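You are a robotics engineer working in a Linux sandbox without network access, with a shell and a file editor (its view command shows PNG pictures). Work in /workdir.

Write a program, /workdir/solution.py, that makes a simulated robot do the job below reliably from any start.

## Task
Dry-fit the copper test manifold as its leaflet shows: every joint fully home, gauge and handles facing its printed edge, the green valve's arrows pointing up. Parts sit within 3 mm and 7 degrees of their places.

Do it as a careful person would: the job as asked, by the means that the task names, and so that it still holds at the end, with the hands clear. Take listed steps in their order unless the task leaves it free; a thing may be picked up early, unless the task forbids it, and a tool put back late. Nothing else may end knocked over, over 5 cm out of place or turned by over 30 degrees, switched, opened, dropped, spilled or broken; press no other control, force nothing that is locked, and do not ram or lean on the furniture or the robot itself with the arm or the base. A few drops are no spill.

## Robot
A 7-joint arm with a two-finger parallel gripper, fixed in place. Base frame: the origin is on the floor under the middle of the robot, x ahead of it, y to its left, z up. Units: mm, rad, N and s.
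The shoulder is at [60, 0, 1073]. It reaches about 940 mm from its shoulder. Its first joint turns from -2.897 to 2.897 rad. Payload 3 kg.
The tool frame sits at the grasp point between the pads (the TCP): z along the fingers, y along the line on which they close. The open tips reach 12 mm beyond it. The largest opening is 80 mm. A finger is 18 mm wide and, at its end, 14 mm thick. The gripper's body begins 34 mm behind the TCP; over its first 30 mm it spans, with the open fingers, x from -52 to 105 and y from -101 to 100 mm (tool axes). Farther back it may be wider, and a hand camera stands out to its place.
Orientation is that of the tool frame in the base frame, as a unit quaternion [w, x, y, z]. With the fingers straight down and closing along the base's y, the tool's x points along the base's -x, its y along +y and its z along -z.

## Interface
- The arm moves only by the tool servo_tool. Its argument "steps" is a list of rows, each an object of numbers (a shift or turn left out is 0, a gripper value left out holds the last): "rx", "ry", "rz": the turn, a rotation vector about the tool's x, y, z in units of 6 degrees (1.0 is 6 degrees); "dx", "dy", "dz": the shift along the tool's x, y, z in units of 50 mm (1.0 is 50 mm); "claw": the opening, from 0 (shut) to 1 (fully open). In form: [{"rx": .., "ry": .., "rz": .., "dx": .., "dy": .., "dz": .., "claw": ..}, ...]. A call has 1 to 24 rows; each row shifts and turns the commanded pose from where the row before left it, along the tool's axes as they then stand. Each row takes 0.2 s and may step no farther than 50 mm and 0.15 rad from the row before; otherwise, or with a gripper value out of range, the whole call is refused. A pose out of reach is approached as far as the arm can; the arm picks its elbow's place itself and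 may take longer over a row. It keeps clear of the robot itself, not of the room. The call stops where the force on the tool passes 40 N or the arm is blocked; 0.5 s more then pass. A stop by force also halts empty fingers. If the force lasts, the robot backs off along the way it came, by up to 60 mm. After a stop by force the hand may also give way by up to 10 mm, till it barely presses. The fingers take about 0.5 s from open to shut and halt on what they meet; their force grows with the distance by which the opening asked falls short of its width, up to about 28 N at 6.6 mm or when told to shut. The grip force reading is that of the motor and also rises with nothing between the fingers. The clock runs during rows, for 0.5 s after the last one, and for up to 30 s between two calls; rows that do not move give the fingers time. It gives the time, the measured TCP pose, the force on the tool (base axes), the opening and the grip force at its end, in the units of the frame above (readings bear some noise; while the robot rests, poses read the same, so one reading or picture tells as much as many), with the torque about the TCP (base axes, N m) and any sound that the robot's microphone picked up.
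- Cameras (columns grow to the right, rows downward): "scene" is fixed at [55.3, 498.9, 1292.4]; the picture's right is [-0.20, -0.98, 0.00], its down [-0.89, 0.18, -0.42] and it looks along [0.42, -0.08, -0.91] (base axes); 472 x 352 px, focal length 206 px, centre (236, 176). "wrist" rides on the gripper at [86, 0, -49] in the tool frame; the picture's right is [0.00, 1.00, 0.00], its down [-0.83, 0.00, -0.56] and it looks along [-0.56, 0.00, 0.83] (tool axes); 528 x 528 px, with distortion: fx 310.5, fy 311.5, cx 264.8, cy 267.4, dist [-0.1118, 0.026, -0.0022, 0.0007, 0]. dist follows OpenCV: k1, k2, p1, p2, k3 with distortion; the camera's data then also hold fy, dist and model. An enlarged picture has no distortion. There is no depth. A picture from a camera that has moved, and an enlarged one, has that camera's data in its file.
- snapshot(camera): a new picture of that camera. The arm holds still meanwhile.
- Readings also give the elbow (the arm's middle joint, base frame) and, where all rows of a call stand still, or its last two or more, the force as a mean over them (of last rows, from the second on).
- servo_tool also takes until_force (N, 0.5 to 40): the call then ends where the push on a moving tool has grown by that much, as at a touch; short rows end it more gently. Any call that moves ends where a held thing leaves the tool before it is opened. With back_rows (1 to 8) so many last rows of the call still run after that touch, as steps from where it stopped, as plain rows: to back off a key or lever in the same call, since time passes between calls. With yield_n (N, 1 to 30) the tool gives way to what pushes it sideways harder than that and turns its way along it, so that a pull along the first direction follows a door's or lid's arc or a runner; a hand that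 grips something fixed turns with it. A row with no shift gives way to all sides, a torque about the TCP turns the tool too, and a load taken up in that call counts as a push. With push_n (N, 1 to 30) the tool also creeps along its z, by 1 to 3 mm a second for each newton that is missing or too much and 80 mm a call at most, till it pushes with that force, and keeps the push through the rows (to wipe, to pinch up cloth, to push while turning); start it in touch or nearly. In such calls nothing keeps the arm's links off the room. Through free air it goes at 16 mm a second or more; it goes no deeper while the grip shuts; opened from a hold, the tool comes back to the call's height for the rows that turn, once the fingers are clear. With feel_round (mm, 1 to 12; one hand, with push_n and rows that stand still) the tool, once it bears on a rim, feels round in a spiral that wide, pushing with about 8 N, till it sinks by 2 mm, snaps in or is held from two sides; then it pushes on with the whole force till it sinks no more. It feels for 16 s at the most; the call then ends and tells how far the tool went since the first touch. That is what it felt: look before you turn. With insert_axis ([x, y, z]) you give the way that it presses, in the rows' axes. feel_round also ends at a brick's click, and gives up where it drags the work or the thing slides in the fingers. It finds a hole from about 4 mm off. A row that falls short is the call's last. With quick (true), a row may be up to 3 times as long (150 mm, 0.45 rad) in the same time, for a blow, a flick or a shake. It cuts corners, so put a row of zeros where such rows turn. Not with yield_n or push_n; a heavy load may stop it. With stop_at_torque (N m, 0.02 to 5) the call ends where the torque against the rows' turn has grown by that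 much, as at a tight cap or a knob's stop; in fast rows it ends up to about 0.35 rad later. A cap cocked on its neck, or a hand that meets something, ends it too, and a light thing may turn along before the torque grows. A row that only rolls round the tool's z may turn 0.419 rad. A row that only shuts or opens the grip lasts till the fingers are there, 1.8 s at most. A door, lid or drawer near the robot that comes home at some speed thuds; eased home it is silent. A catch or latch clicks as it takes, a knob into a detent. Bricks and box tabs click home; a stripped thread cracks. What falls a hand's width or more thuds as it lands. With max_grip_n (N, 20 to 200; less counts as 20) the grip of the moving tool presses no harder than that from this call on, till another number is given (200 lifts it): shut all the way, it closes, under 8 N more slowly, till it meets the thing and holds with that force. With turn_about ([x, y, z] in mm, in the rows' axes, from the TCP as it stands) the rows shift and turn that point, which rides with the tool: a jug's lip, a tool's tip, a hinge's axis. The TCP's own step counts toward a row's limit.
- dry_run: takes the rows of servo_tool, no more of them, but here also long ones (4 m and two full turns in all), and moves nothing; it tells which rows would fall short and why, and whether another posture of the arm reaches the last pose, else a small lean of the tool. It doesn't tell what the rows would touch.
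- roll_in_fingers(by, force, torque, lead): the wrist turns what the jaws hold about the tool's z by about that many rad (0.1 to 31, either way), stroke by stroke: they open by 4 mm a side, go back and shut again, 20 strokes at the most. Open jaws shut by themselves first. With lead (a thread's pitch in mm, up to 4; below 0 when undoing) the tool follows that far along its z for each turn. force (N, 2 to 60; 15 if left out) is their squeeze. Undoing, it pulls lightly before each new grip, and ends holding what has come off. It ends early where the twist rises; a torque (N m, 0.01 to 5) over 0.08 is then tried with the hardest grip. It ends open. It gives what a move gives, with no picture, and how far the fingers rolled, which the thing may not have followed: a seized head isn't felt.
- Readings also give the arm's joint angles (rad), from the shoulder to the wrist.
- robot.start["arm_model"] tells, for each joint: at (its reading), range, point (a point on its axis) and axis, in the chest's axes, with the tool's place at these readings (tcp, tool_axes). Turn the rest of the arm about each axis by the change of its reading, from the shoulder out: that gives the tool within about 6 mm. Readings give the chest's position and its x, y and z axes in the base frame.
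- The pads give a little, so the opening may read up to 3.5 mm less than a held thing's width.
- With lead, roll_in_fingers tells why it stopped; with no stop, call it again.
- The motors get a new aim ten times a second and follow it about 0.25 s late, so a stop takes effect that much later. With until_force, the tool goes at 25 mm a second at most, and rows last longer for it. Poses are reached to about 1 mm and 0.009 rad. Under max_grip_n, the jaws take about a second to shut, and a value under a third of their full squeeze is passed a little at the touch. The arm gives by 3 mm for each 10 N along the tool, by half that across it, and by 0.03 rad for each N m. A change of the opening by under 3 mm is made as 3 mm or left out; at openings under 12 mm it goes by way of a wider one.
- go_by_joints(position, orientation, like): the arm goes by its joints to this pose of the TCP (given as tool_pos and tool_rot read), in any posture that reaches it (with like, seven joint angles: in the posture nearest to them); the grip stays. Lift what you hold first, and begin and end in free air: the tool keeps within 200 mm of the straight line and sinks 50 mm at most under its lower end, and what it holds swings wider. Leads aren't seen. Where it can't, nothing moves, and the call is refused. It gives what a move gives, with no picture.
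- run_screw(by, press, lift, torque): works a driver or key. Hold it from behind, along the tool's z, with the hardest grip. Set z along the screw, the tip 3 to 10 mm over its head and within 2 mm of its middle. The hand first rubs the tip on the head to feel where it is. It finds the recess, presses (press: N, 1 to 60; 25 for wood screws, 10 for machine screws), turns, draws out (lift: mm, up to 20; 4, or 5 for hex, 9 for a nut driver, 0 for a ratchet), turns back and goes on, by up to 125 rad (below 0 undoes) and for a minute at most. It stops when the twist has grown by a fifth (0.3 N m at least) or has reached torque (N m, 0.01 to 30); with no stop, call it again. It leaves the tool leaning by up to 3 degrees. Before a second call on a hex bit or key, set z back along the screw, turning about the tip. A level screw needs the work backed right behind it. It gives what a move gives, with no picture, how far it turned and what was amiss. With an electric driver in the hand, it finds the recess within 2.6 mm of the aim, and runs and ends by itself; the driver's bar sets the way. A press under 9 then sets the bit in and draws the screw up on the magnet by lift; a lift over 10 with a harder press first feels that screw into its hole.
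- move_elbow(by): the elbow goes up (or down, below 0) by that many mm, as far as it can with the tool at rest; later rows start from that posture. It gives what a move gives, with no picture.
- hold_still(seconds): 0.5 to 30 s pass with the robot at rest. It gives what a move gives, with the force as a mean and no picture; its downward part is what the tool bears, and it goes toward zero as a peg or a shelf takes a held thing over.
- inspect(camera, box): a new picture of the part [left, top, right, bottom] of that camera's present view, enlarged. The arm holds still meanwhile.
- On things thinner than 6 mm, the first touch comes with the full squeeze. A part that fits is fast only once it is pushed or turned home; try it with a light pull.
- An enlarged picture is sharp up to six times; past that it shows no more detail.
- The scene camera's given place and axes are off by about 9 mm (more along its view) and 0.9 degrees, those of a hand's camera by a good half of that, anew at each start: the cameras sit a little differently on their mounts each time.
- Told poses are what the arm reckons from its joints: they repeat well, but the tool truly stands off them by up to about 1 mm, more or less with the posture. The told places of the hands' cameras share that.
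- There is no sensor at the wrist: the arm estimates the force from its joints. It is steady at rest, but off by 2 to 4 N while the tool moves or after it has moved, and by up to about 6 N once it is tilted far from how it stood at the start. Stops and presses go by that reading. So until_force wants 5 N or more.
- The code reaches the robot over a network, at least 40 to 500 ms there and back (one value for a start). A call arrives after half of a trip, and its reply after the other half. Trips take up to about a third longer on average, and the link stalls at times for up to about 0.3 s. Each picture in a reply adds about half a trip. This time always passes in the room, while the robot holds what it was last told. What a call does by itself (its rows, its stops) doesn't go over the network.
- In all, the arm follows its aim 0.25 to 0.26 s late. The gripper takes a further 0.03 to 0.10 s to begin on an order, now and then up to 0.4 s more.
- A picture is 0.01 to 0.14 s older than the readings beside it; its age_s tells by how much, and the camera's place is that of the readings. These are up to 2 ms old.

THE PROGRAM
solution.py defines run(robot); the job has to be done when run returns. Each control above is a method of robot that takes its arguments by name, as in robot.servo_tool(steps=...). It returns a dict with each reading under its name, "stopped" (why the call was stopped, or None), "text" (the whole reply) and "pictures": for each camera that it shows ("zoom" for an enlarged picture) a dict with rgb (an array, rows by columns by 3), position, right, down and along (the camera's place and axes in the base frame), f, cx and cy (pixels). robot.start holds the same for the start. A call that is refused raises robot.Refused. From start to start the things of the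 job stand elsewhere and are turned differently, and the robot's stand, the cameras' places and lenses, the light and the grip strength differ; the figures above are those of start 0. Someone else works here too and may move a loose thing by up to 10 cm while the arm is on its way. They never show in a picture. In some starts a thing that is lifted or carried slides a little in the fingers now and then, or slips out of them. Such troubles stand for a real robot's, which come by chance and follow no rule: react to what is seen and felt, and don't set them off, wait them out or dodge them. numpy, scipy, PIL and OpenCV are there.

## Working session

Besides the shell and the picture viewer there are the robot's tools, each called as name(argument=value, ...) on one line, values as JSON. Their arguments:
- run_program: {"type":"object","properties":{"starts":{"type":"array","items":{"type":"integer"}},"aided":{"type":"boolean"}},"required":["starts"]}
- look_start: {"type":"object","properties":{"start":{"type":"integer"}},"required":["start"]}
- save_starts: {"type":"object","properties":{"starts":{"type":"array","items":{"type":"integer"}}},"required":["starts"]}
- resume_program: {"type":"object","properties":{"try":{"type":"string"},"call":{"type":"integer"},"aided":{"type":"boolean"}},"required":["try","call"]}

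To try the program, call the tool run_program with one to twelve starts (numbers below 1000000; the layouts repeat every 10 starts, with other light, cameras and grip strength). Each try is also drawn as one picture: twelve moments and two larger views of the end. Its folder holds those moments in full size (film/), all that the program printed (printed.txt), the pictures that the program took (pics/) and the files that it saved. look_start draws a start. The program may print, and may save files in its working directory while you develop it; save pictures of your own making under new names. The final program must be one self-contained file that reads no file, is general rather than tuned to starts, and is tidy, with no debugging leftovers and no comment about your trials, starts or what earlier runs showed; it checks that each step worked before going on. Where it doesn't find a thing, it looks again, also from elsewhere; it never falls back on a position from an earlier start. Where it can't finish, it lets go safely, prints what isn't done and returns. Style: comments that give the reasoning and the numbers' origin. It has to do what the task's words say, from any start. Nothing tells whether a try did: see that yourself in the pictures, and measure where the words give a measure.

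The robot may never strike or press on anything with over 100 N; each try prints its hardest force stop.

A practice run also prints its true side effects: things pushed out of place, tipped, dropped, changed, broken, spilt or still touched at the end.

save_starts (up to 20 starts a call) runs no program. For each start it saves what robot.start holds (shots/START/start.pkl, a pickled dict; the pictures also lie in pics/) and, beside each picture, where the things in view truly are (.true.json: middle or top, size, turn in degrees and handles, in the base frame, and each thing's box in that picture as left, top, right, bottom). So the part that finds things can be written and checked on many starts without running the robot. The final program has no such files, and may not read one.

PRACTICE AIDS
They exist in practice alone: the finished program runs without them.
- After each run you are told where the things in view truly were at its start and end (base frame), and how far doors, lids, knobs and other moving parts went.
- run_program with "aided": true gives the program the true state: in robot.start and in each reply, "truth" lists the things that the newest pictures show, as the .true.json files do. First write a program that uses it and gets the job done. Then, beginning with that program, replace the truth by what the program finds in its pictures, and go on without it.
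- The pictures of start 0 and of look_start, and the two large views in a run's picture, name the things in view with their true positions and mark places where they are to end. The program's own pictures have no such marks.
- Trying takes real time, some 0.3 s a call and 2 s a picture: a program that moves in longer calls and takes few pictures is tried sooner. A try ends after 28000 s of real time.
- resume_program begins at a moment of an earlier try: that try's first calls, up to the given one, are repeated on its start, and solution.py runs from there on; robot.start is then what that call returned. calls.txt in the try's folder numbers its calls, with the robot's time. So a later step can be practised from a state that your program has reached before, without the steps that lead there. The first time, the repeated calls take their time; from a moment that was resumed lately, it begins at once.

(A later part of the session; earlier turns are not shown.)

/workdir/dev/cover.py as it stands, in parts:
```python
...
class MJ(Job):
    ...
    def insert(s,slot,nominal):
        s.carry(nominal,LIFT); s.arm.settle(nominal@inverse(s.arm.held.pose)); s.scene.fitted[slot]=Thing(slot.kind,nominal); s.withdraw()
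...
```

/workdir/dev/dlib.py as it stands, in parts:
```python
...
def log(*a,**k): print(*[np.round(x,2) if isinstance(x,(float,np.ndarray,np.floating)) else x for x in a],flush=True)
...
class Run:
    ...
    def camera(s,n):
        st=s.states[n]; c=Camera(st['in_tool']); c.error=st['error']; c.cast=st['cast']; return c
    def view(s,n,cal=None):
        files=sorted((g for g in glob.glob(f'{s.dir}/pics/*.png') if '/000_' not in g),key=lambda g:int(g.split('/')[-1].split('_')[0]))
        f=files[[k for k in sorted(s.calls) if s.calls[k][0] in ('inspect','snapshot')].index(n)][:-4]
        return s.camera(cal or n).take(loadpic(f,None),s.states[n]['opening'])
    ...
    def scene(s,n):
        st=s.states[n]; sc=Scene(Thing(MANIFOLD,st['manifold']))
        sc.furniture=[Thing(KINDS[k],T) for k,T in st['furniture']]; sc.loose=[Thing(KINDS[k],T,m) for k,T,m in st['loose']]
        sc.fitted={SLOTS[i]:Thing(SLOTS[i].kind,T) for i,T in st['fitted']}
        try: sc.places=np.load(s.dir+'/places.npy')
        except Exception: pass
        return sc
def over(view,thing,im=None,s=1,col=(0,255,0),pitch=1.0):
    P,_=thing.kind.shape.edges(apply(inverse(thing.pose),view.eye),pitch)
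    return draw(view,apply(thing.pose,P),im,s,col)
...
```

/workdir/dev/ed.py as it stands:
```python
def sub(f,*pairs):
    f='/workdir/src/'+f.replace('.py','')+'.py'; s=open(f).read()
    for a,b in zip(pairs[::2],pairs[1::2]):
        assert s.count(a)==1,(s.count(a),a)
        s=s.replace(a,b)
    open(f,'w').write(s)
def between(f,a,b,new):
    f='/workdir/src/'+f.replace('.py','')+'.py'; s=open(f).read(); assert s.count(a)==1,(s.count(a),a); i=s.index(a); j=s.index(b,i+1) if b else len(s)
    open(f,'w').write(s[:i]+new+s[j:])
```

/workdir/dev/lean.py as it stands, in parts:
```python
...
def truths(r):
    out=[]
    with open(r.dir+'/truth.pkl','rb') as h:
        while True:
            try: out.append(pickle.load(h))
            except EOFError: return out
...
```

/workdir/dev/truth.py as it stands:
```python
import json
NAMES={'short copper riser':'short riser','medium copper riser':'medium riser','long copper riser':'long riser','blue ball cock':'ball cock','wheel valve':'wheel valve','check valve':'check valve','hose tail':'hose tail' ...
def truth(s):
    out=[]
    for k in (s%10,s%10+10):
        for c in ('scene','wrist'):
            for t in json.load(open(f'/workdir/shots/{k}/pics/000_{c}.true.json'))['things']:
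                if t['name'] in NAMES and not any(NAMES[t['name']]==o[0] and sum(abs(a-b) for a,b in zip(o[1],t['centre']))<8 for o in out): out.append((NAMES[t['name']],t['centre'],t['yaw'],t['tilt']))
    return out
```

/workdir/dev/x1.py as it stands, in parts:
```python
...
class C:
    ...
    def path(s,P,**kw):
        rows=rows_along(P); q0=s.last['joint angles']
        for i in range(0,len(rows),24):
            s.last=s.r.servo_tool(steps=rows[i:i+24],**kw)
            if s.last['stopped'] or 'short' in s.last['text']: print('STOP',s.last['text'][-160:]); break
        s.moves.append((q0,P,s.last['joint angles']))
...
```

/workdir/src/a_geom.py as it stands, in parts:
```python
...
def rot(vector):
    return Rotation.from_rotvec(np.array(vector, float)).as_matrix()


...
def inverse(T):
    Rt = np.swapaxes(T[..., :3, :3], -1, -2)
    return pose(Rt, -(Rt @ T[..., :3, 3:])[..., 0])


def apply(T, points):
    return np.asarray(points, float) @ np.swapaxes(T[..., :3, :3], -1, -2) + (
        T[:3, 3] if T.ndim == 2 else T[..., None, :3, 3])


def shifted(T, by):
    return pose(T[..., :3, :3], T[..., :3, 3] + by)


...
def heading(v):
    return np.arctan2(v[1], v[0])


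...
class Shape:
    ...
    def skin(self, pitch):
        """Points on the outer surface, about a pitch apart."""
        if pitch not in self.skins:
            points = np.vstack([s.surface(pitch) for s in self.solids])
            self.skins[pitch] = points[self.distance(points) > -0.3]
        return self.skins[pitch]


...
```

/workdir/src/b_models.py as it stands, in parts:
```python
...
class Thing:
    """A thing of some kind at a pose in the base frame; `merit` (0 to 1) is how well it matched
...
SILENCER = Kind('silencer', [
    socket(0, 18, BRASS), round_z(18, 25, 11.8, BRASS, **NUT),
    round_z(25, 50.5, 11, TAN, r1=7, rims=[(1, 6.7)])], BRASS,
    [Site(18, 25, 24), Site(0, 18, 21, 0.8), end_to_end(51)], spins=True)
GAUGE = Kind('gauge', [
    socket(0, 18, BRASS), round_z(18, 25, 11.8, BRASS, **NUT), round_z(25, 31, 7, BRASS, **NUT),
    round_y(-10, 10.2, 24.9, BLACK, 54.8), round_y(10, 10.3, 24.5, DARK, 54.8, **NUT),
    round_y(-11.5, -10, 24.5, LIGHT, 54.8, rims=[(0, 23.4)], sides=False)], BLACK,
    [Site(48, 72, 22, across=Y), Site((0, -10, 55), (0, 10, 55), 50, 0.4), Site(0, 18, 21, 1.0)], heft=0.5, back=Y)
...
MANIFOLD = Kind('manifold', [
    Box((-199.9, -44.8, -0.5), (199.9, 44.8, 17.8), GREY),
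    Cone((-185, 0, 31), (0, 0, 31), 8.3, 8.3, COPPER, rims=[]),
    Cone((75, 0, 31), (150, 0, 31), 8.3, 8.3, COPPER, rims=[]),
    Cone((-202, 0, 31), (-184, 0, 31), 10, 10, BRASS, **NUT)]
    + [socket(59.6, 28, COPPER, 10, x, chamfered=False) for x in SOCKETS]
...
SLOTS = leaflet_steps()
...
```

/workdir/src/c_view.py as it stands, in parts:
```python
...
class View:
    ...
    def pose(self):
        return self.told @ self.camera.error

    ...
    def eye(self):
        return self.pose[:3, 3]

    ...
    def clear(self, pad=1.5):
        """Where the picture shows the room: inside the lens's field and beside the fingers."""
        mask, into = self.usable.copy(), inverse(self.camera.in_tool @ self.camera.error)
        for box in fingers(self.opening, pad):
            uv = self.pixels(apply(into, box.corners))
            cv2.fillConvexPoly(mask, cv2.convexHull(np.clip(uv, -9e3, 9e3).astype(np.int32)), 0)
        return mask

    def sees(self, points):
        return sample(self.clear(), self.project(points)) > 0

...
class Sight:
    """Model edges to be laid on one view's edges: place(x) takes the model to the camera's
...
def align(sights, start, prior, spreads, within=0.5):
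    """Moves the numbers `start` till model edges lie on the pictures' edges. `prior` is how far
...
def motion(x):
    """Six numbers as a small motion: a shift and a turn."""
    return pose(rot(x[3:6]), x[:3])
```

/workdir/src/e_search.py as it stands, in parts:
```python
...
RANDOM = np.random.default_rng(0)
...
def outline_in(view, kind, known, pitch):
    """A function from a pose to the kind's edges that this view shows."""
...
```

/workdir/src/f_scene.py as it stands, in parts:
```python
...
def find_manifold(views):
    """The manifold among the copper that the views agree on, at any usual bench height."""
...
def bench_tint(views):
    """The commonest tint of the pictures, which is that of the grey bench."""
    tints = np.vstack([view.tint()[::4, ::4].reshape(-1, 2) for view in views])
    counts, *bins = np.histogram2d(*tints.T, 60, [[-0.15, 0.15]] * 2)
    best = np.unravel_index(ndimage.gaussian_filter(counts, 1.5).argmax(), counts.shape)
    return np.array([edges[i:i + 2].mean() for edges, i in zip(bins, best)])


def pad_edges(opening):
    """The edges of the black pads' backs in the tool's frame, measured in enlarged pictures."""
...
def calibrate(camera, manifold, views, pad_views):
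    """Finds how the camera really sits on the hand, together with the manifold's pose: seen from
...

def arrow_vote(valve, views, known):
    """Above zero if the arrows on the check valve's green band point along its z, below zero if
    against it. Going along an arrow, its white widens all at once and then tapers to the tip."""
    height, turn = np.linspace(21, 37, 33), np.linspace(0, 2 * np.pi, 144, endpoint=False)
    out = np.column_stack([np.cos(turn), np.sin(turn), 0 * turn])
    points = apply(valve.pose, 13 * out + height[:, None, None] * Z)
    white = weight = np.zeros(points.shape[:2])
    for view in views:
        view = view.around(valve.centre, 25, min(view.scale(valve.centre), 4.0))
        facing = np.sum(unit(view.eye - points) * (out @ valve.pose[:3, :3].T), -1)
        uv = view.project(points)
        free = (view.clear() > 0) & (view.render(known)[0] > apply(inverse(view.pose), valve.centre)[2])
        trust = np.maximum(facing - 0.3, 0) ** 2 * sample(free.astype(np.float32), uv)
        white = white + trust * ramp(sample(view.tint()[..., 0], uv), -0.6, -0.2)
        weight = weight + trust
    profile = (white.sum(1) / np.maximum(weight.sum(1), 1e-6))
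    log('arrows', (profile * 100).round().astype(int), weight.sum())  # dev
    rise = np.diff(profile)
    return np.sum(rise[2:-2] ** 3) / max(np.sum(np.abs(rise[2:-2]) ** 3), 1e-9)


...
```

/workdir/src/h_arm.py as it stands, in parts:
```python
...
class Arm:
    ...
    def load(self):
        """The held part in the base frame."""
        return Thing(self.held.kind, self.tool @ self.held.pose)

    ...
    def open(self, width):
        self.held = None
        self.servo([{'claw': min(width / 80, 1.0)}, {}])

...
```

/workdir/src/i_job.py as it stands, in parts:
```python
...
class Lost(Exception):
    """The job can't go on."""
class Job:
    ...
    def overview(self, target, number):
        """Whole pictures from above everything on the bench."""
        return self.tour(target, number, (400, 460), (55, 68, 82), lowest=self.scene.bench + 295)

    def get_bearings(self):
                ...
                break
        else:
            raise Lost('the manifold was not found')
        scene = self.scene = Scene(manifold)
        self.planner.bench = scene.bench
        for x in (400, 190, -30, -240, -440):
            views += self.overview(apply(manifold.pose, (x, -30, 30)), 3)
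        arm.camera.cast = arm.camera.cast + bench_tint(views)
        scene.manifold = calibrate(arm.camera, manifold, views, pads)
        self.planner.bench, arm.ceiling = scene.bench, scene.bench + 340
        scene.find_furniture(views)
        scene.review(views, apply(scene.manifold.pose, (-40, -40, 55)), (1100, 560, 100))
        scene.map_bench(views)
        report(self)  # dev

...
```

```bash
cd /workdir; sed -n '183,242p' src/c_view.py; cd dev; cat > c1.py <<'E'
import sys; sys.path.insert(0,'/workdir/dev')
import dlib
from dlib import *
cv2.setNumThreads(1)
def survey(name):
    r=Run(name); ns=[k for k in sorted(r.calls) if r.calls[k][0] in ('inspect','snapshot')]
    last=int([l for l in open(r.dir+'/log.txt') if 'pads' in l][0].split()[0][1:])
    cam=r.camera(last+1); fin=cam.error.copy(); cam.error=np.eye(4); r.camera=lambda n:cam
    vs=[r.view(n) for n in ns if n<=last]
    return r,cam,vs[:2],vs[2:],Thing(MANIFOLD,r.states[last]['manifold']),fin
if __name__=='__main__':
    r,cam,pads,views,man,fin=survey('021_start69'); print(len(views),man.pose[:3,3])
    cal=calibrate(cam,man,views,pads)
    ims=[over(v,cal) for v in views if v.sees(man.skin(20)).mean()>.3]
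    cv2.imwrite('/workdir/view/a.png',np.vstack([np.hstack([cv2.resize(x,(520,520)) for x in ims[i:i+3]]) for i in (0,3)])[...,::-1])
E
python c1.py
```

```text
class Sight:
    """Model edges to be laid on one view's edges: place(x) takes the model to the camera's
    frame, and outline(x) gives its visible edge points and their tangents."""

    def __init__(self, view, outline, place):
        self.view, self.outline, self.place, self.tones = view, outline, place, view.tones()

    def nearest_edges(self, uv, normal, spread):
        """For each point, the offset along its normal (pixels) to the likeliest edge, and a weight."""
        steps = np.arange(-int(2.5 * spread) - 3, int(2.5 * spread) + 4)
        line = uv[:, None] + steps[:, None] * normal[:, None]
        aside = np.stack([normal[:, 1], -normal[:, 0]], -1)[:, None]
        profile = sum(sample(self.tones, line + k * aside) for k in (-1.5, 0, 1.5)) / 3
        slope = np.linalg.norm(profile[:, 2:] - profile[:, :-2], axis=2) / 2
        left, mid, right = slope[:, :-2], slope[:, 1:-1], slope[:, 2:]
        strength = mid ** 2 / (mid ** 2 + 2.5 ** 2)
        merit = ((mid >= left) & (mid > right)) * strength * mid ** 0.3
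        merit = merit * np.exp(-0.5 * (steps[2:-2] / spread) ** 2) * self.view.inside(line[:, 2:-2], 3)
        i, best = np.arange(len(uv)), merit.argmax(1)
        bend = np.minimum(left[i, best] - 2 * mid[i, best] + right[i, best], -1e-6)
        offset = steps[2:-2][best] + np.clip(0.5 * (left[i, best] - right[i, best]) / bend, -1, 1)
        return offset, strength[i, best] * (merit[i, best] > 0)


def align(sights, start, prior, spreads, within=0.5):
    """Moves the numbers `start` till model edges lie on the pictures' edges. `prior` is how far
    each number may be off, and `spreads` the distances (mm) within which edges are sought, from
    wide to narrow. Gives the numbers and the share of edges that is met within so many mm."""
    x, prior = np.array(start, float), np.array(prior, float)
    for spread in spreads:
        outlines = [sight.outline(x) for sight in sights]
        for _ in range(3):
            weights, push = np.diag(1 / prior ** 2), (start - x) / prior ** 2
            met = total = 0
            for sight, (points, tangents) in zip(sights, outlines):
                if len(points) < 5:
                    continue
                view, T = sight.view, sight.place(x)
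                uv = view.pixels(apply(T, points))
                along = unit(view.pixels(apply(T, points + 0.2 * tangents)) - uv)
                normal = np.column_stack([-along[:, 1], along[:, 0]])
                scale = view.K[0, 0] / max(apply(T, points)[:, 2].mean(), 20)
                width = max(spread * scale, 0.8)
                offset, weight = sight.nearest_edges(uv, normal, width)
                met += np.sum(weight * (np.abs(offset) < max(within * scale, 1.0)))
                total += len(points)
                # Neighbouring points err together, so each counts as good to 0.6 mm only.
                weight = weight / (1 + (offset / (0.7 * width)) ** 2) ** 2 / max(0.6 * scale, 1.5) ** 2
                J = np.column_stack([
                    np.sum((view.pixels(apply(sight.place(x + step), points)) - uv) * normal, 1) / step.sum()
                    for step in np.diag(prior * 1e-3)])
                J[np.abs(J).max(1) > 1e4] = 0
                weights += J.T @ (J * weight[:, None])
                push += J.T @ (weight * offset)
            x += np.linalg.solve(weights, push)
    return x, met / max(total, 1)


18 [549.07 116.11 735.61]
calibrate [-3.25 -8.66  7.58] [-22.14   7.76  -7.67] [552.57 119.03 729.45] -90.02 0.26
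calibrate [-2.91 -7.2   8.55] [-20.85   8.57  -7.31] [552.68 120.12 730.03] -89.99 0.34
calibrate [-2.14 -5.65  7.25] [-19.47   7.24  -7.44] [552.94 120.62 731.84] -89.97 0.35
pads 0.17
```

View /workdir/view/a.png

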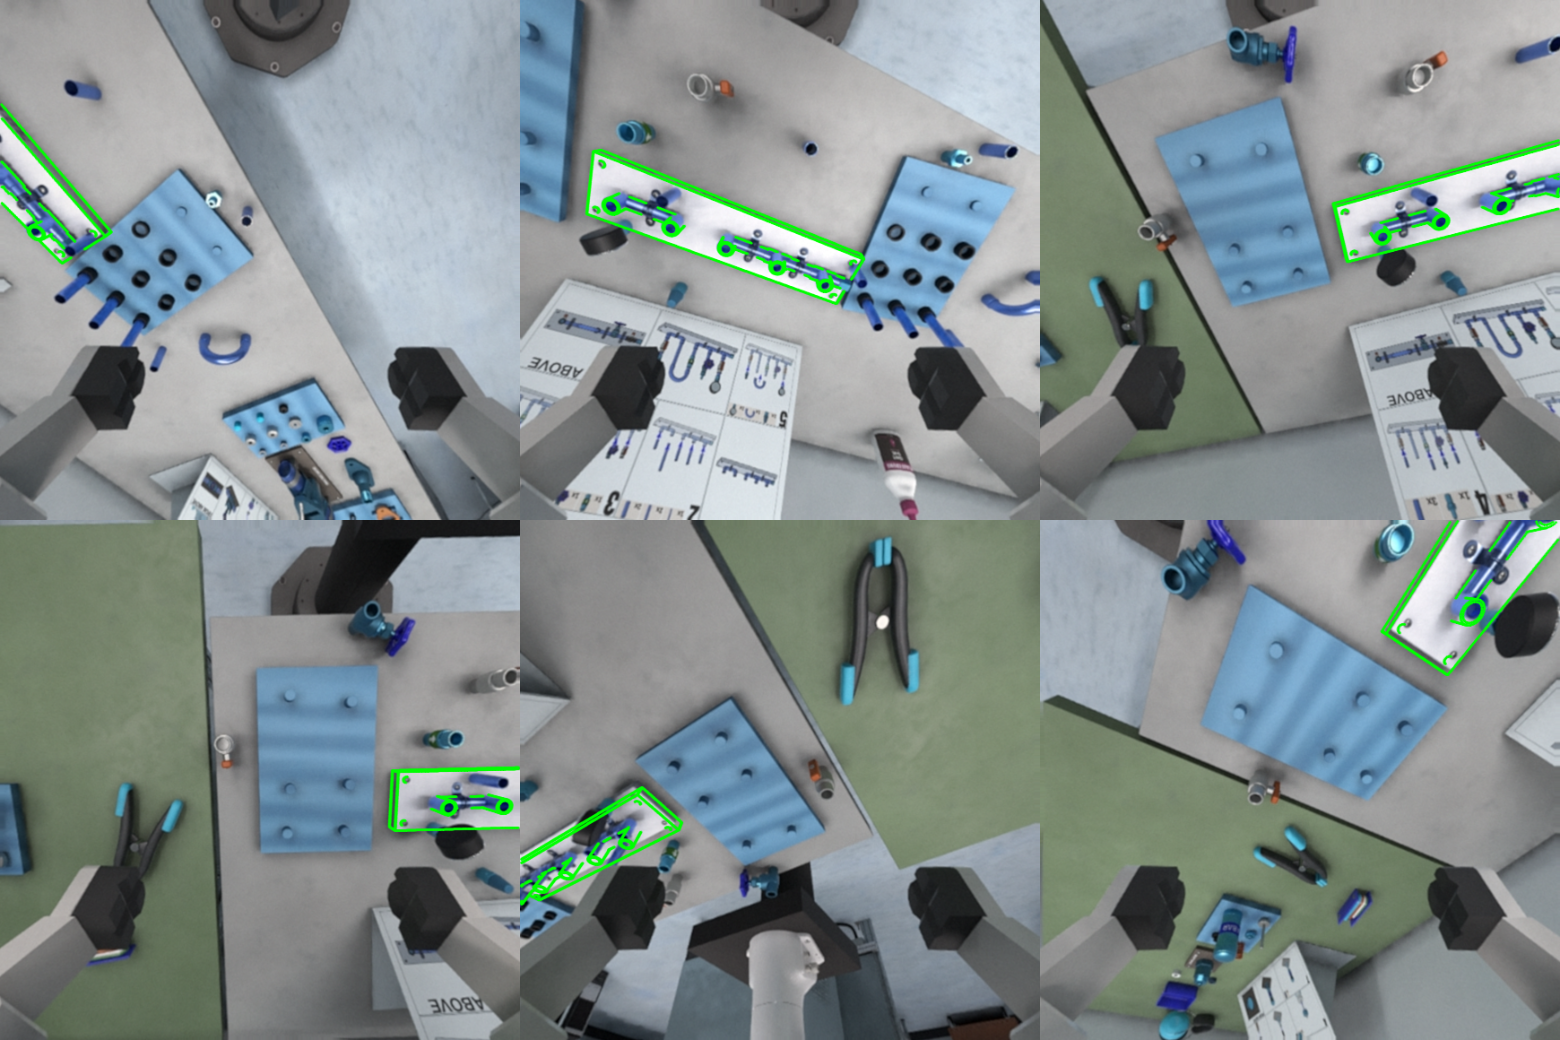

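```bash
cd /workdir/dev; cat > c2.py <<'E'
from c1 import *
r,camera,pad_views,views,manifold,fin=survey(sys.argv[1])
def place(x): return pose(rot(Z * x[9]) @ manifold.pose[:3, :3], manifold.pose[:3, 3] + x[6:9])
def sight(view):
    outline = outline_in(view, MANIFOLD, [], 5)
    return Sight(view, lambda x: outline(place(x)), lambda x: inverse(view.told @ motion(x)) @ place(x))
prior=np.array([6, 6, 6, 0.012, 0.012, 0.012, 15, 15, 10, 0.05])
sights=[sight(v) for v in views if v.sees(manifold.skin(20)).mean() > 0.3]; print(len(sights))
x=np.zeros(10)
for k in range(5):
    t=time.time(); x,met=align(sights,x,prior,(12,8,5,3),1.5); print(x[:3],x[3:6]*1000,place(x)[:3,3],round(met,2),round(time.time()-t,1))
for k in range(16):
    x=RANDOM.normal(0,1,10)*prior*[.8,.8,.8,.8,.8,.8,.5,.5,.5,.1]
    x,met=align(sights,x,prior,(12,8,5,3),1.5); print(' ',x[:3],x[3:6]*1000,place(x)[:3,3],round(met,2))
E
export OMP_NUM_THREADS=1 OPENBLAS_NUM_THREADS=1; python c2.py 021_start69
```

```text
17
[-3.18 -7.89  7.5 ] [-22.49   8.42  -7.5 ] [552.62 119.54 730.46] 0.37 0.8
[-2.51  8.14 10.04] [-1.66  7.67 -8.06] [560.48 120.52 729.6 ] 0.75 0.8
[-2.51  8.27 10.02] [-1.4   7.67 -8.08] [560.48 120.52 729.64] 0.75 0.8
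[-2.51  8.26 10.02] [-1.41  7.67 -8.08] [560.48 120.52 729.64] 0.75 0.8
[-2.51  8.26 10.02] [-1.41  7.67 -8.08] [560.48 120.52 729.64] 0.75 0.8
  [-2.58  8.19 10.03] [-1.37  7.79 -7.97] [560.49 120.56 729.44] 0.75
  [ -3.27 -17.59   1.63] [-20.11 -11.81  -7.8 ] [545.91 117.28 722.08] 0.22
  [ 0.46  2.97 -3.26] [ 6.58  9.22 -3.81] [550.66 113.98 731.75] 0.26
  [ -7.23 -22.79   7.11] [-31.1    9.43   2.19] [543.66 119.21 727.56] 0.23
  [-5.56 14.56 10.2 ] [18.38 10.89 -2.66] [560.86 126.17 729.4 ] 0.38
  [-7.77 -7.99  2.35] [-8.01  8.81  3.42] [553.35 123.99 727.62] 0.27
  [-5.69  2.68  9.4 ] [-6.37 14.36  4.74] [561.64 122.63 730.93] 0.36
  [-2.04 -4.51  9.34] [-20.23  17.52 -16.26] [553.78 125.76 729.9 ] 0.37
  [ 3.52 -5.42  2.14] [-21.73 -15.21   4.03] [559.7  125.67 727.25] 0.3
  [-3.01  8.26  9.2 ] [-1.25  8.81 -7.78] [560.55 120.12 729.38] 0.72
  [10.16 11.62  3.81] [ 13.73  -1.59 -20.63] [552.93 123.43 720.27] 0.26
  [-2.59  8.2  10.05] [-1.42  7.81 -8.  ] [560.49 120.53 729.53] 0.75
  [ 6.05 -2.88  7.18] [-23.07  -7.41  -1.89] [541.44 118.68 727.66] 0.19
  [-2.88  8.88  4.21] [ 5.83  3.69 -0.69] [561.1  123.46 728.42] 0.37
  [  1.81  -3.02 -14.54] [-8.89  5.97 -1.98] [536.73 115.39 743.37] 0.2
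  [-3.88  7.66  6.44] [-1.42 11.43 -8.32] [560.18 119.   729.53] 0.52
```

```bash
cd /workdir/dev; cat > e1.py <<'E'
from ed import *
between('f_scene','''    def sight(view):
        outline = outline_in(view, MANIFOLD''','def arrow_vote','''    def sight(view):
        outline = outline_in(view, MANIFOLD, [], 5)
        return Sight(view, lambda x: outline(place(x)), lambda x: inverse(view.told @ motion(x)) @ place(x))

    # The mount is off by some 5 mm and half a degree, at times by twice that. Other things' edges can
    # then hold the fit in a false place, where half as many are met; it's begun again from elsewhere.
    prior, fits = np.array([6, 6, 6, 0.012, 0.012, 0.012, 15, 15, 10, 0.05]), []
    views = [view for view in views if view.sees(manifold.skin(20)).mean() > 0.3]
    sights = [sight(view) for view in views]
    while len(fits) < 20 and not any(met > 0.62 for _, met in fits):
        x = RANDOM.normal(0, 0.6 * prior) * bool(fits) * (np.arange(10) < 9)
        for _ in range(4):
            x, met = align(sights, x, prior, (12, 8, 5, 3), within=1.5)
        fits.append((x, met))
        log('calibrate', x[:3], x[3:6] * 1000, place(x)[:3, 3], np.degrees(heading(place(x)[:3, 0])), met)  # dev
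    x, _ = max(fits, key=lambda fit: fit[1])
    pads = [Sight(view, lambda x, view=view: pad_edges(view.opening), lambda x: inverse(camera.in_tool @ motion(x)))
            for view in pad_views]
    for more, spreads in (([], (3, 2, 1, 0.6)), (pads, (2, 1.2, 0.6, 0.3))):
        camera.error = motion(x)
        x, met = align([sight(view) for view in views] + more, x, prior, spreads)
    camera.error = motion(x)
    log('calibrate', x[:3], x[3:6] * 1000, place(x)[:3, 3], np.degrees(heading(place(x)[:3, 0])), met)  # dev
    log('pads', align(pads, x, np.full(10, 1e-6), (0.3,))[1])  # dev
    return Thing(MANIFOLD, place(x), met)


''')
sub('i_job','''        scene.manifold = calibrate(arm.camera, manifold, views, pads)
''','''        scene.manifold = calibrate(arm.camera, manifold, views, pads)
        if scene.manifold.merit < 0.5:
            raise Lost('the pictures of the manifold do not agree')
''')
E
python e1.py; cat > c3.py <<'E'
from c1 import *
rng=np.random.default_rng(5)
for name in sys.argv[1:]:
    r,cam,pads,views,man,fin=survey(name); L=[]; dlib.log=lambda *a:L.append(a)
    cal=calibrate(cam,man,views,pads); E0=cam.error.copy(); print(name,len(L)-2,round(L[-3][-1],2),round(cal.merit,2),round(L[-1][1],2),cal.pose[:3,3],end=' | ')
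    told=[v.told for v in views+pads]; it=cam.in_tool
    for k in range(4):
        new=motion(rng.normal(0,1,6)*[7,7,7,.012,.012,.012]); d=E0@inverse(new)
        for v,T in zip(views+pads,told): v.told=T@d
        cam.in_tool=it@d; cam.error=np.eye(4); L.clear()
        c=calibrate(cam,Thing(MANIFOLD,shifted(cal.pose,rng.normal(0,7,3))),views,pads)
        print(len(L)-2,round(np.linalg.norm((cam.error-new)[:3,3]),1),round(c.merit,2),end=' | ',flush=True)
    print()
E
export OMP_NUM_THREADS=1 OPENBLAS_NUM_THREADS=1; (timeout 560 python c3.py 021_start69 021_start60 021_start61 021_start62 015_start57 > /tmp/a.txt &  timeout 560 python c3.py 021_start63 021_start68 015_start51 015_start53 015_start56 > /tmp/b.txt; wait); cat /tmp/a.txt /tmp/b.txt
```

```text
021_start69 1 0.75 0.73 0.69 [560.43 120.56 730.01] | 1 0.1 0.73 | 1 0.1 0.73 | 1 0.1 0.73 | 1 0.0 0.73 | 
021_start60 1 0.8 0.74 0.82 [451.85 409.41 730.7 ] | 1 0.0 0.74 | 1 0.0 0.75 | 1 0.0 0.74 | 1 0.0 0.74 | 
021_start61 1 0.77 0.73 0.97 [310.32 551.3  729.76] | 1 0.0 0.73 | 1 0.0 0.73 | 1 0.0 0.73 | 1 0.0 0.73 | 
021_start62 1 0.84 0.82 0.95 [559.94  21.04 729.57] | 1 0.0 0.82 | 1 0.0 0.82 | 1 0.0 0.82 | 1 0.0 0.82 | 
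015_start57 1 0.73 0.71 0.78 [659.69 220.46 730.  ] | 1 0.0 0.71 | 1 0.0 0.71 | 1 0.0 0.71 | 1 0.0 0.71 | 
021_start63 1 0.8 0.78 0.81 [609.67 171.4  729.79] | 1 0.0 0.78 | 5 0.0 0.78 | 1 0.0 0.78 | 1 0.0 0.78 | 
021_start68 1 0.84 0.81 0.98 [608.61 121.1  729.02] | 1 0.0 0.81 | 1 0.0 0.81 | 1 0.0 0.81 | 1 0.0 0.81 | 
015_start51 1 0.79 0.76 0.91 [310.5  552.24 729.41] | 1 0.0 0.76 | 1 0.0 0.76 | 1 0.0 0.76 | 1 0.0 0.76 | 
015_start53 1 0.79 0.77 0.64 [609.94 170.04 729.13] | 1 0.0 0.77 | 1 0.0 0.77 | 1 0.0 0.77 | 1 0.0 0.77 | 
015_start56 1 0.83 0.8 0.97 [345.15 516.39 730.15] | 1 0.0 0.8 | 1 0.0 0.8 | 4 0.0 0.8 | 1 0.0 0.8 | 
```

```bash
cd /workdir/dev; cat > e1.py <<'E'
from ed import *
between('i_job','''        for x in (400, 190, -30, -240, -440):''','''        self.planner.bench, arm.ceiling''','''        for _ in range(3):
            for x in (400, 190, -30, -240, -440):
                views += self.overview(apply(manifold.pose, (x, -30, 30)), 3)
            arm.camera.cast = arm.camera.cast + bench_tint(views)
            scene.manifold = calibrate(arm.camera, manifold, views, pads)
            if scene.manifold.merit > 0.5:
                break
            arm.camera.error = np.eye(4)
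            manifold = scene.manifold = find_manifold(views) or manifold
        else:
            raise Lost('the pictures of the manifold do not agree')
''')
E
python e1.py; cat lean.py; python - <<'E'
import pickle
h=open('/workdir/runs/021_start63/truth.pkl','rb'); L=[]
while True:
    try: L.append(pickle.load(h))
    except EOFError: break
T=L[-1][1]; T=T['things'] if isinstance(T,dict) else T
for t in T[:3]: print(t)
E
grep -h "verify" ../runs/021_start6[0-38]/log.txt | grep -E "hose|gauge|silencer" | cut -c1-220 | tail -24
```

```text
import sys; sys.path.insert(0,'/workdir/dev')
from dlib import *
from truth import NAMES
def truths(r):
    out=[]
    with open(r.dir+'/truth.pkl','rb') as h:
        while True:
            try: out.append(pickle.load(h))
            except EOFError: return out
if __name__=='__main__':
  for name in sys.argv[2:]:
    r=Run(name); T=truths(r); M=r.states[max(r.states)]['manifold']
    print(name,M[:3,3],np.degrees(heading(M[:3,0])))
    if sys.argv[1]=='k': print(T[-1][1]); break
    for slot in SLOTS:
        nom=Thing(slot.kind,M@slot.pose); last=None; s=''
        for n,tt in T:
            tt=tt['things'] if isinstance(tt,dict) else tt
            for t in tt:
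                if NAMES.get(t['name'])==slot.kind.name and np.linalg.norm(nom.centre-t['centre'])<8:
                    d=(np.array(t['centre'])-nom.centre)@M[:3,:3]
                    if last is None or np.abs(d-last).max()>0.45: s+=f' {n}:({d[0]:.1f},{d[1]:.1f},{d[2]:.1f})/{t["tilt"]}'; last=d
        print(slot.kind.name[:6],slot.columns,s[-230:])
{'name': 'short copper riser', 'centre': [609.0, 20.0, 871.0], 'size': [16.0, 16.0, 50.0], 'yaw': 84.0, 'tilt': 1, 'foot_top_z': [846.0, 896.0]}
{'name': 'blue ball cock', 'centre': [600.0, 320.0, 834.0], 'size': [28.0, 46.0, 60.0], 'yaw': -90.0, 'tilt': 2, 'foot_top_z': [803.0, 864.0]}
{'name': 'short copper riser', 'centre': [610.0, 20.0, 797.0], 'size': [16.0, 16.0, 50.0], 'yaw': -86.0, 'tilt': 0, 'foot_top_z': [772.0, 822.0]}
[458 693s] verify the hose tail over socket 2 [-2.99 -2.57 -0.47] [ 4.87 -1.78] 0.00 0.65 0.82 T:[ 0.7 -0.6  0.8] yaw - tilt 2/5 T:[-2.3 -2.3  0.2] yaw - tilt 2/0
[539 781s] verify the silencer over socket 5 [-0.57 -1.19 -0.73] [-0.72 -1.3 ] 0.00 0.92 0.90 T:[0.4 0.4 0.7] yaw - tilt 1/1 T:[-1.4 -0.3 -0. ] yaw - tilt 1/0
[569 812s] verify the gauge over socket 1 [ 0.22 -1.16 -0.56] [-0.57 -0.8 ] 1.20 0.79 0.72 T:[-0.9  0.8  1. ] yaw -1.2 tilt 1/1 T:[-2.2 -0.3  0.4] yaw -0.0 tilt 1/0
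[616 862s] verify the hose tail over socket 2 [-2.83 -2.08 -0.6 ] [ 4.73 -2.08] 0.00 0.67 0.84 T:[ 0.4 -0.7  0.9] yaw - tilt 2/5 T:[-2.3 -2.3  0.2] yaw - tilt 2/0
[620 865s] verify the silencer over socket 5 [-1.07 -0.8  -0.3 ] [-0.68 -1.37] 0.00 0.89 0.91 T:[ 0.5 -0.2  0.3] yaw - tilt 1/2 T:[-1.4 -0.3 -0. ] yaw - tilt 1/0
[624 869s] verify the gauge over socket 1 [ 0.26 -1.01 -1.36] [-0.65 -0.8 ] 0.38 0.78 0.74 T:[-1.   0.6  1.8] yaw -0.4 tilt 1/1 T:[-2.2 -0.3  0.4] yaw -0.0 tilt 1/0
[511 758s] verify the hose tail over socket 2 [ 1.18 -2.98  0.76] [-0.37 -0.11] 0.00 0.62 0.85 T:[ 0.1 -0.  -0.3] yaw - tilt 2/0 T:[-3.  -1.   0.4] yaw - tilt 2/0
[614 858s] verify the silencer over socket 5 [-0.73 -1.51  0.07] [-1.15 -1.26] 0.00 0.85 0.89 T:[0.2 0.7 0.1] yaw - tilt 2/2 T:[-1.9  2.   0.2] yaw - tilt 2/0
[643 889s] verify the gauge over socket 1 [-0.99 -0.97  0.5 ] [-0.72 -1.26] 1.54 0.77 0.80 T:[-0.2 -0.5  0.1] yaw -1.5 tilt 1/1 T:[-2.   1.   0.6] yaw 0.0 tilt 1/0
[689 930s] verify the hose tail over socket 2 [ 2.15 -2.43  0.25] [-1.47 -0.4 ] 0.00 0.73 0.83 T:[-0.4  0.5  0.2] yaw - tilt 2/2 T:[-3.  -1.   0.4] yaw - tilt 2/0
[693 932s] verify the silencer over socket 5 [-0.58 -1.8   0.58] [-1.24 -1.32] 0.00 0.80 0.91 T:[ 0.5  0.8 -0.4] yaw - tilt 2/2 T:[-1.9  2.   0.2] yaw - tilt 2/0
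[697 936s] verify the gauge over socket 1 [-0.29 -1.02 -0.04] [-0.79 -0.97] 1.32 0.84 0.77 T:[-0.3  0.1  0.6] yaw -1.3 tilt 1/1 T:[-2.   1.   0.6] yaw 0.0 tilt 1/0
[465 705s] verify the hose tail over socket 2 [ 0.3  -2.77 -0.23] [-0.71 -0.8 ] 0.00 0.81 0.84 T:[ 0.6 -1.4  0.4] yaw - tilt 2/1 T:[-2.6 -1.4  0.2] yaw - tilt 2/0
[524 767s] verify the silencer over socket 5 [ 0.51 -1.25 -0.32] [-0.47 -1.03] 0.00 0.91 0.92 T:[-0.2 -0.1  0.3] yaw - tilt 1/1 T:[-1.9 -0.4 -0. ] yaw - tilt 1/0
[557 800s] verify the gauge over socket 1 [ 0.01 -1.54  0.25] [-0.36 -2.28] 0.31 0.84 0.83 T:[ 0.7 -0.6  0.1] yaw -0.4 tilt 2/2 T:[-2.4 -0.4  0.4] yaw -0.1 tilt 2/0
[602 844s] verify the hose tail over socket 2 [ 0.7  -2.77  0.02] [-0.77 -0.7 ] 0.00 0.65 0.84 T:[ 0.5 -1.   0.2] yaw - tilt 2/1 T:[-2.6 -1.4  0.2] yaw - tilt 2/0
[606 847s] verify the silencer over socket 5 [ 0.34 -0.97 -0.28] [-0.52 -1.22] 0.00 0.94 0.88 T:[-0.4 -0.3  0.3] yaw - tilt 1/1 T:[-1.9 -0.4 -0. ] yaw - tilt 1/0
[610 850s] verify the gauge over socket 1 [-0.09 -1.43  0.21] [-0.33 -2.29] 0.14 0.84 0.84 T:[ 0.6 -0.7  0.2] yaw -0.2 tilt 2/2 T:[-2.4 -0.4  0.4] yaw -0.1 tilt 2/0
[432 660s] verify the hose tail over socket 2 [ 1.1  -1.79  0.87] [-1.16 -0.58] 0.00 0.68 0.83 T:[0.5 0.5 0.1] yaw - tilt 2/1 T:[-1.5 -0.1  1. ] yaw - tilt 2/0
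[531 780s] verify the silencer over socket 5 [-0.44 -1.12  0.78] [-0.65 -1.48] 0.00 0.78 0.93 T:[-0.  -0.8 -0. ] yaw - tilt 2/2 T:[-1.8 -0.1  0.7] yaw - tilt 2/0
[558 807s] verify the gauge over socket 1 [-0.1  -0.04 -0.64] [-0.68 -0.85] -0.28 0.84 0.79 T:[ 0.2 -0.7  1.8] yaw -0.8 tilt 1/1 T:[-0.4 -0.1  1.1] yaw -1.1 tilt 1/0
[603 852s] verify the hose tail over socket 2 [ 1.49 -2.21  0.66] [-1.4  -0.67] 0.00 0.67 0.84 T:[1.  0.8 0.3] yaw - tilt 2/2 T:[-1.5 -0.1  1. ] yaw - tilt 2/0
[607 856s] verify the silencer over socket 5 [-0.19 -1.15  0.31] [-0.77 -1.46] 0.00 0.70 0.89 T:[ 0.  -0.6  0.4] yaw - tilt 2/2 T:[-1.8 -0.1  0.7] yaw - tilt 2/0
[611 860s] verify the gauge over socket 1 [-0.68 -0.54  0.52] [-0.57 -0.81] 0.04 0.71 0.87 T:[ 0.7 -1.2  0.6] yaw -1.1 tilt 1/1 T:[-0.4 -0.1  1.1] yaw -1.1 tilt 1/0
```

```bash
cd /workdir/dev; cat > lean2.py <<'E'
from lean import *
for d in sorted(glob.glob('/workdir/runs/*')):
    name=d.split('/')[-1]
    if not os.path.exists(d+'/truth.pkl') or not os.path.exists(d+'/printed.txt') or 'fitted 16' not in open(d+'/printed.txt').read(): continue
    try: r=Run(name); T=truths(r); M=r.states[max(r.states)]['manifold']
    except Exception: continue
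    # the true manifold: on a 50 mm grid along axes turned by a multiple of 45 degrees
    yaw=np.round(np.degrees(heading(M[:3,0]))/45)*45; R=rot(Z*np.radians(yaw)); sh=np.array([60,0,0.]); loc=(M[:3,3]-sh)@R
    loc2=np.array([np.round(loc[0]/10)*10,np.round(loc[1]/10)*10,730]); Mt=pose(R,R@loc2+sh)
    out=f'{name} {np.round((loc-loc2)[:2],1)}'
    for slot in SLOTS:
        if not (slot.columns==(1,) or slot.columns==[1] or slot.kind in (GAUGE,SILENCER) or 'socket 2' in slot.name): continue
        nom=Thing(slot.kind,Mt@slot.pose); last=None
        for n,tt in T:
            for t in (tt['things'] if isinstance(tt,dict) else tt):
                if NAMES.get(t['name'])==slot.kind.name and np.linalg.norm(nom.centre-t['centre'])<8: last=t
        if last: dd=(np.array(last['centre'])-nom.centre)@R; out+=f" | {slot.kind.name[:4]} {dd[0]:4.1f} {dd[1]:4.1f} {dd[2]:4.1f} t{last['tilt']} y{(last['yaw']-yaw)%360:3.0f}"
    print(out)
E
sed -i 's/^import sys; /import os,sys; /' lean.py; python lean2.py; grep -n "^TAIL\|^WHEEL\|^JOINT\|^MEDIUM" -A5 ../src/b_models.py | cut -c1-170 | head -50
```

```text
011_start13 [ 0.5 -0.2] | shor  0.0 -0.0  0.0 t1 y 28 | medi  0.0 -1.0  0.5 t1 y 40 | ball  0.0 -1.0  0.0 t1 y  0 | whee  0.0 -1.0 -1.0 t2 y  1 | shor  0.0 -2.0  0.0 t1 y 78 | hose -1.0 -3.0  0.0 t2 y100 | sile  0.0 -2.0 -0.2 t1 y262 | gaug  0.0 -3.0  0.1 t1 y  0
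011_start14 [-2.5 -2.7] | shor -3.0 -2.9  0.0 t1 y107 | medi -3.1 -2.9  0.5 t1 y229 | ball -3.8 -3.1  0.0 t1 y  0 | whee -2.4 -3.7 -1.0 t2 y  1 | shor -4.5 -4.3  0.0 t2 y 18 | hose -3.1 -5.7  0.0 t2 y177 | sile -3.2 -4.3 -0.2 t1 y183 | gaug -5.2 -5.0  0.1 t2 y  0
011_start15 [-2.5 -2.3] | shor -2.1 -2.9  0.0 t0 y247 | medi -2.2 -2.9  0.5 t1 y 51 | ball -2.8 -3.1  0.0 t1 y  1 | whee -2.9 -3.7 -1.0 t2 y  0 | shor -2.8 -3.6  0.0 t1 y233 | hose -2.2 -5.7  0.0 t2 y271 | sile -3.0 -5.0 -0.2 t1 y286 | gaug -3.5 -4.3  0.1 t1 y359
012_start20 [-3.2 -1.8] | shor -2.6 -2.9  0.0 t1 y  7 | medi -2.7 -2.9  0.5 t1 y 41 | ball -3.3 -3.1  0.0 t1 y  0 | whee -2.0 -3.7 -1.0 t2 y  0 | shor -2.6 -4.3  0.0 t1 y  4 | hose -2.7 -5.7  0.0 t2 y270 | sile -3.5 -3.6 -0.2 t1 y 43 | gaug -2.6 -4.3  0.1 t1 y359
012_start28 [-0.9  0. ] | shor  0.0 -0.0  0.0 t0 y343 | medi  0.0 -1.0  0.5 t1 y 50 | ball  0.0 -1.0  0.0 t1 y  0 | whee  0.0 -1.0 -1.0 t2 y359 | shor -1.0 -1.0  0.0 t1 y 50 | hose  0.0 -3.0  0.0 t2 y 14 | sile -1.0 -2.0 -0.2 t1 y  6 | gaug -1.0 -2.0  0.1 t1 y359
012_start42 [-1.5  0.6] | shor  0.0 -0.0  0.0 t1 y264 | medi  0.0 -1.0  0.5 t1 y275 | ball  0.0 -1.0  0.0 t1 y  0 | whee  0.0 -1.0 -1.0 t2 y  0 | shor  0.0 -2.0  0.0 t2 y123 | hose  0.0 -3.0  0.0 t2 y151 | sile -2.0 -2.0 -0.2 t2 y301 | gaug -1.0 -3.0  0.1 t2 y  0
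013_start21 [-2.8 -2.8] | shor -2.7 -2.2  0.0 t0 y 62 | medi -2.1 -2.9  0.5 t1 y298 | ball -2.7 -3.1  0.0 t1 y  0 | whee -1.4 -3.7 -1.0 t2 y  0 | shor -4.2 -3.6  0.0 t1 y354 | hose -2.1 -5.7  0.0 t2 y344 | sile -2.9 -5.0 -0.2 t1 y 91 | gaug -4.2 -5.0  0.1 t1 y  0
013_start23 [ 0.7 -1.1] | shor  0.0 -0.0  0.0 t1 y321 | medi  0.0 -1.0  0.5 t1 y 36 | ball  0.0 -1.0  0.0 t1 y  0 | whee  1.0 -1.0 -1.0 t2 y  2 | shor  0.0 -1.0  0.0 t1 y110 | hose  1.0 -3.0  0.0 t2 y118 | sile  0.0 -2.0 -0.2 t1 y164 | gaug -1.0 -2.0  0.1 t1 y  0
013_start29 [0.  0.1] | shor  0.0 -0.0  0.0 t0 y276 | medi  0.0 -0.0  0.5 t1 y  5 | ball  0.0 -0.0  0.0 t1 y359 | whee  0.0 -1.0 -1.0 t2 y359 | shor -1.0 -1.0  0.0 t1 y 53 | hose  0.0 -3.0  0.0 t2 y 87 | sile -1.0 -2.0 -0.2 t1 y228 | gaug -1.0 -2.0  0.1 t1 y359
014_start24 [-2.3 -4.2] | shor -2.3 -2.2  0.0 t1 y129 | medi -3.1 -2.9  0.5 t1 y242 | ball -2.3 -3.1  0.0 t1 y  0 | whee -2.4 -3.7 -1.0 t2 y  0 | shor -3.0 -4.3  0.0 t1 y197 | hose -3.1 -5.7  0.0 t2 y314 | sile -3.9 -3.6 -0.2 t1 y 90 | gaug -3.8 -5.0  0.1 t1 y  0
014_start27 [ 1.  -0.5] | shor  0.0 -0.0  0.0 t0 y341 | medi  0.0 -0.0  0.5 t1 y 76 | ball  0.0 -0.0  0.0 t1 y  0 | whee  0.0 -1.0 -1.0 t2 y  0 | shor -1.0 -1.0  0.0 t1 y264 | hose  0.0 -3.0  0.0 t2 y313 | sile -2.0 -1.0 -0.2 t1 y187 | gaug -1.0 -2.0  0.1 t1 y359
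014_start36 [-2.2 -2.7] | shor -2.5 -2.9  0.0 t0 y  0 | medi -2.6 -2.9  0.5 t1 y326 | ball -3.2 -3.1  0.0 t1 y  0 | whee -3.3 -3.7 -1.0 t2 y359 | shor -3.2 -3.6  0.0 t1 y  6 | hose -3.3 -5.0  0.0 t2 y150 | sile -3.4 -5.0 -0.2 t1 y103 | gaug -4.0 -4.3  0.1 t1 y  0
015_start51 [-3.4 -2.4] | shor -2.7 -2.2  0.0 t0 y 53 | medi -2.1 -2.9  0.5 t1 y298 | ball -2.7 -3.1  0.0 t1 y  0 | whee -1.4 -3.7 -1.0 t2 y  2 | shor -4.2 -3.6  0.0 t1 y239 | hose -2.1 -5.7  0.0 t2 y343 | sile -2.2 -4.3 -0.2 t1 y353 | gaug -4.9 -4.3  0.1 t1 y  0
015_start53 [-0.  -0.1] | shor  0.0 -0.0  0.0 t1 y321 | medi  0.0 -0.0  0.5 t1 y267 | ball  0.0 -1.0  0.0 t1 y  0 | whee  0.0 -1.0 -1.0 t2 y359 | shor  0.0 -1.0  0.0 t1 y354 | hose  0.0 -3.0  0.0 t2 y 14 | sile -1.0 -2.0 -0.2 t1 y 37 | gaug -1.0 -2.0  0.1 t1 y  0
015_start54 [-2.4 -2.5] | shor -3.0 -2.9  0.0 t0 y 61 | medi -3.1 -2.9  0.5 t1 y  9 | ball -3.8 -3.1  0.0 t1 y  0 | whee -3.8 -3.7 -1.0 t2 y359 | shor -3.8 -3.6  0.0 t1 y 84 | hose -3.1 -5.7  0.0 t2 y350 | sile -3.2 -4.3 -0.2 t1 y216 | gaug -3.8 -5.0  0.1 t2 y359
015_start56 [-3.5 -3.2] | shor -2.5 -2.9  0.0 t1 y151 | medi -2.6 -2.9 -0.5 t1 y137 | ball -2.5 -3.8  0.0 t2 y359 | whee -1.9 -3.7 -1.0 t2 y  2 | shor -3.2 -5.0  0.0 t2 y200 | hose -2.6 -5.7  0.0 t2 y121 | sile -3.4 -5.0 -0.2 t1 y107 | gaug -3.2 -6.4  0.1 t2 y  0
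015_start57 [-0.5 -0.3] | shor  0.0 -0.0  0.0 t1 y176 | medi  0.0 -0.0 -0.5 t1 y 88 | ball  0.0 -1.0  0.0 t1 y  0 | whee  0.0 -1.0 -1.0 t2 y  0 | shor  0.0 -2.0  0.0 t1 y346 | hose  0.0 -3.0  0.0 t2 y137 | sile  0.0 -2.0 -0.2 t1 y 66 | gaug  0.0 -2.0  0.1 t1 y359
016_start25 [-1.8 -2.2] | shor -2.1 -2.9  0.0 t1 y154 | medi -2.2 -2.9  0.5 t1 y 98 | ball -2.8 -3.1  0.0 t1 y359 | whee -2.9 -3.7 -1.0 t2 y  0 | shor -2.8 -3.6  0.0 t1 y133 | hose -2.2 -5.7  0.0 t2 y 57 | sile -3.0 -3.6 -0.2 t1 y 74 | gaug -2.8 -5.0  0.1 t1 y  2
021_start60 [-2.4 -3.4] | shor -2.6 -2.9  0.0 t0 y255 | medi -2.7 -2.9  0.5 t1 y 15 | ball -3.3 -3.1  0.0 t1 y359 | whee -2.0 -3.7 -1.0 t2 y  1 | shor -3.3 -3.6  0.0 t1 y331 | hose -2.0 -5.0  0.0 t2 y 75 | sile -2.8 -4.3 -0.2 t1 y 90 | gaug -3.3 -5.0  0.1 t1 y359
021_start61 [-2.8 -3.2] | shor -2.7 -2.2  0.0 t1 y 65 | medi -2.8 -3.6  0.5 t1 y299 | ball -2.7 -3.1  0.0 t1 y  0 | whee -2.8 -3.7 -1.0 t2 y  0 | shor -3.5 -4.3  0.0 t1 y  5 | hose -2.8 -6.4  0.0 t2 y  4 | sile -3.6 -4.3 -0.2 t1 y136 | gaug -4.2 -5.0  0.1 t1 y  0
021_start62 [-1.  -0.1] | shor  0.0 -0.0  0.0 t1 y 79 | medi  0.0 -0.0 -0.5 t1 y295 | ball  0.0 -0.0  0.0 t1 y  0 | whee  0.0 -1.0 -1.0 t2 y  1 | shor -1.0 -1.0  0.0 t1 y  0 | hose  0.0 -3.0  0.0 t2 y255 | sile -3.0 -2.0 -0.2 t2 y209 | gaug -2.0 -2.0  0.1 t1 y  0
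021_start63 [-1.4 -0.3] | shor  0.0 -0.0  0.0 t1 y 40 | medi  0.0 -0.0  0.5 t1 y 38 | ball  0.0 -1.0  0.0 t2 y  0 | whee -1.0 -1.0 -1.0 t2 y359 | shor -1.0 -2.0  0.0 t2 y193 | hose  0.0 -3.0  0.0 t2 y 15 | sile -1.0 -2.0 -0.2 t1 y 88 | gaug -1.0 -3.0  0.1 t2 y  0
021_start68 [-1.1 -1.4] | shor  0.0 -0.0  0.0 t0 y331 | medi  0.0 -0.0  0.5 t1 y 51 | ball  0.0 -1.0  0.0 t1 y  0 | whee  0.0 -1.0 -1.0 t2 y  0 | shor -1.0 -1.0  0.0 t1 y250 | hose -1.0 -3.0  0.0 t2 y189 | sile -1.0 -3.0 -0.2 t2 y125 | gaug -1.0 -2.0  0.1 t1 y359
9:JOINT = 18.0        # how deep every pipe goes into its socket
10-
11-
12-def round_z(z0, z1, r, colour, x=0.0, y=0.0, r1=None, **more):
13-    return Cone((x, y, z0), (x, y, z1), r, r if r1 is None else r1, colour, **more)
14-
--
124:WHEEL = Kind('wheel valve', [
125-    socket(0, 20, BRASS, 10.2, chamfered=False), socket(56, 36, BRASS, 10.2, chamfered=False),
126-    round_y(12, 8, 10, BRASS, 28, **NUT), round_y(8, -13, 14, BRASS, 28, rims=[]),
127-    round_y(-13, -21.4, 14.6, BRASS, 28, rims=[]), round_y(-21, -24.5, 13, BRASS, 28, **NUT),
128-    round_y(-24, -30, 8.4, BRASS, 28, rims=[]), round_y(-30, -41, 9.7, BRASS, 28, **NUT),
129-    round_y(-41, -47, 3.5, BRASS, 28, **NUT), round_y(-46.5, -51, 6.6, RED, 28, rims=[(0, 6.6)]),
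--
137:TAIL = Kind('hose tail', [
138-    round_z(0, 21, 7.9, BRASS, rims=[(0, 7.9)]), round_z(21, 31, 10.8, BRASS, **NUT),
139-    round_z(31, 50, 5.4, BRASS, rims=[(1, 4.7), (1, 3.0)])], BRASS,
140-    [Site(21, 31, 22), Site(31, 50, 11, 0.5), Site(0, 21, 16, 0.8), end_to_end(50)], spins=True)
141-SILENCER = Kind('silencer', [
142-    socket(0, 18, BRASS), round_z(18, 25, 11.8, BRASS, **NUT),
```

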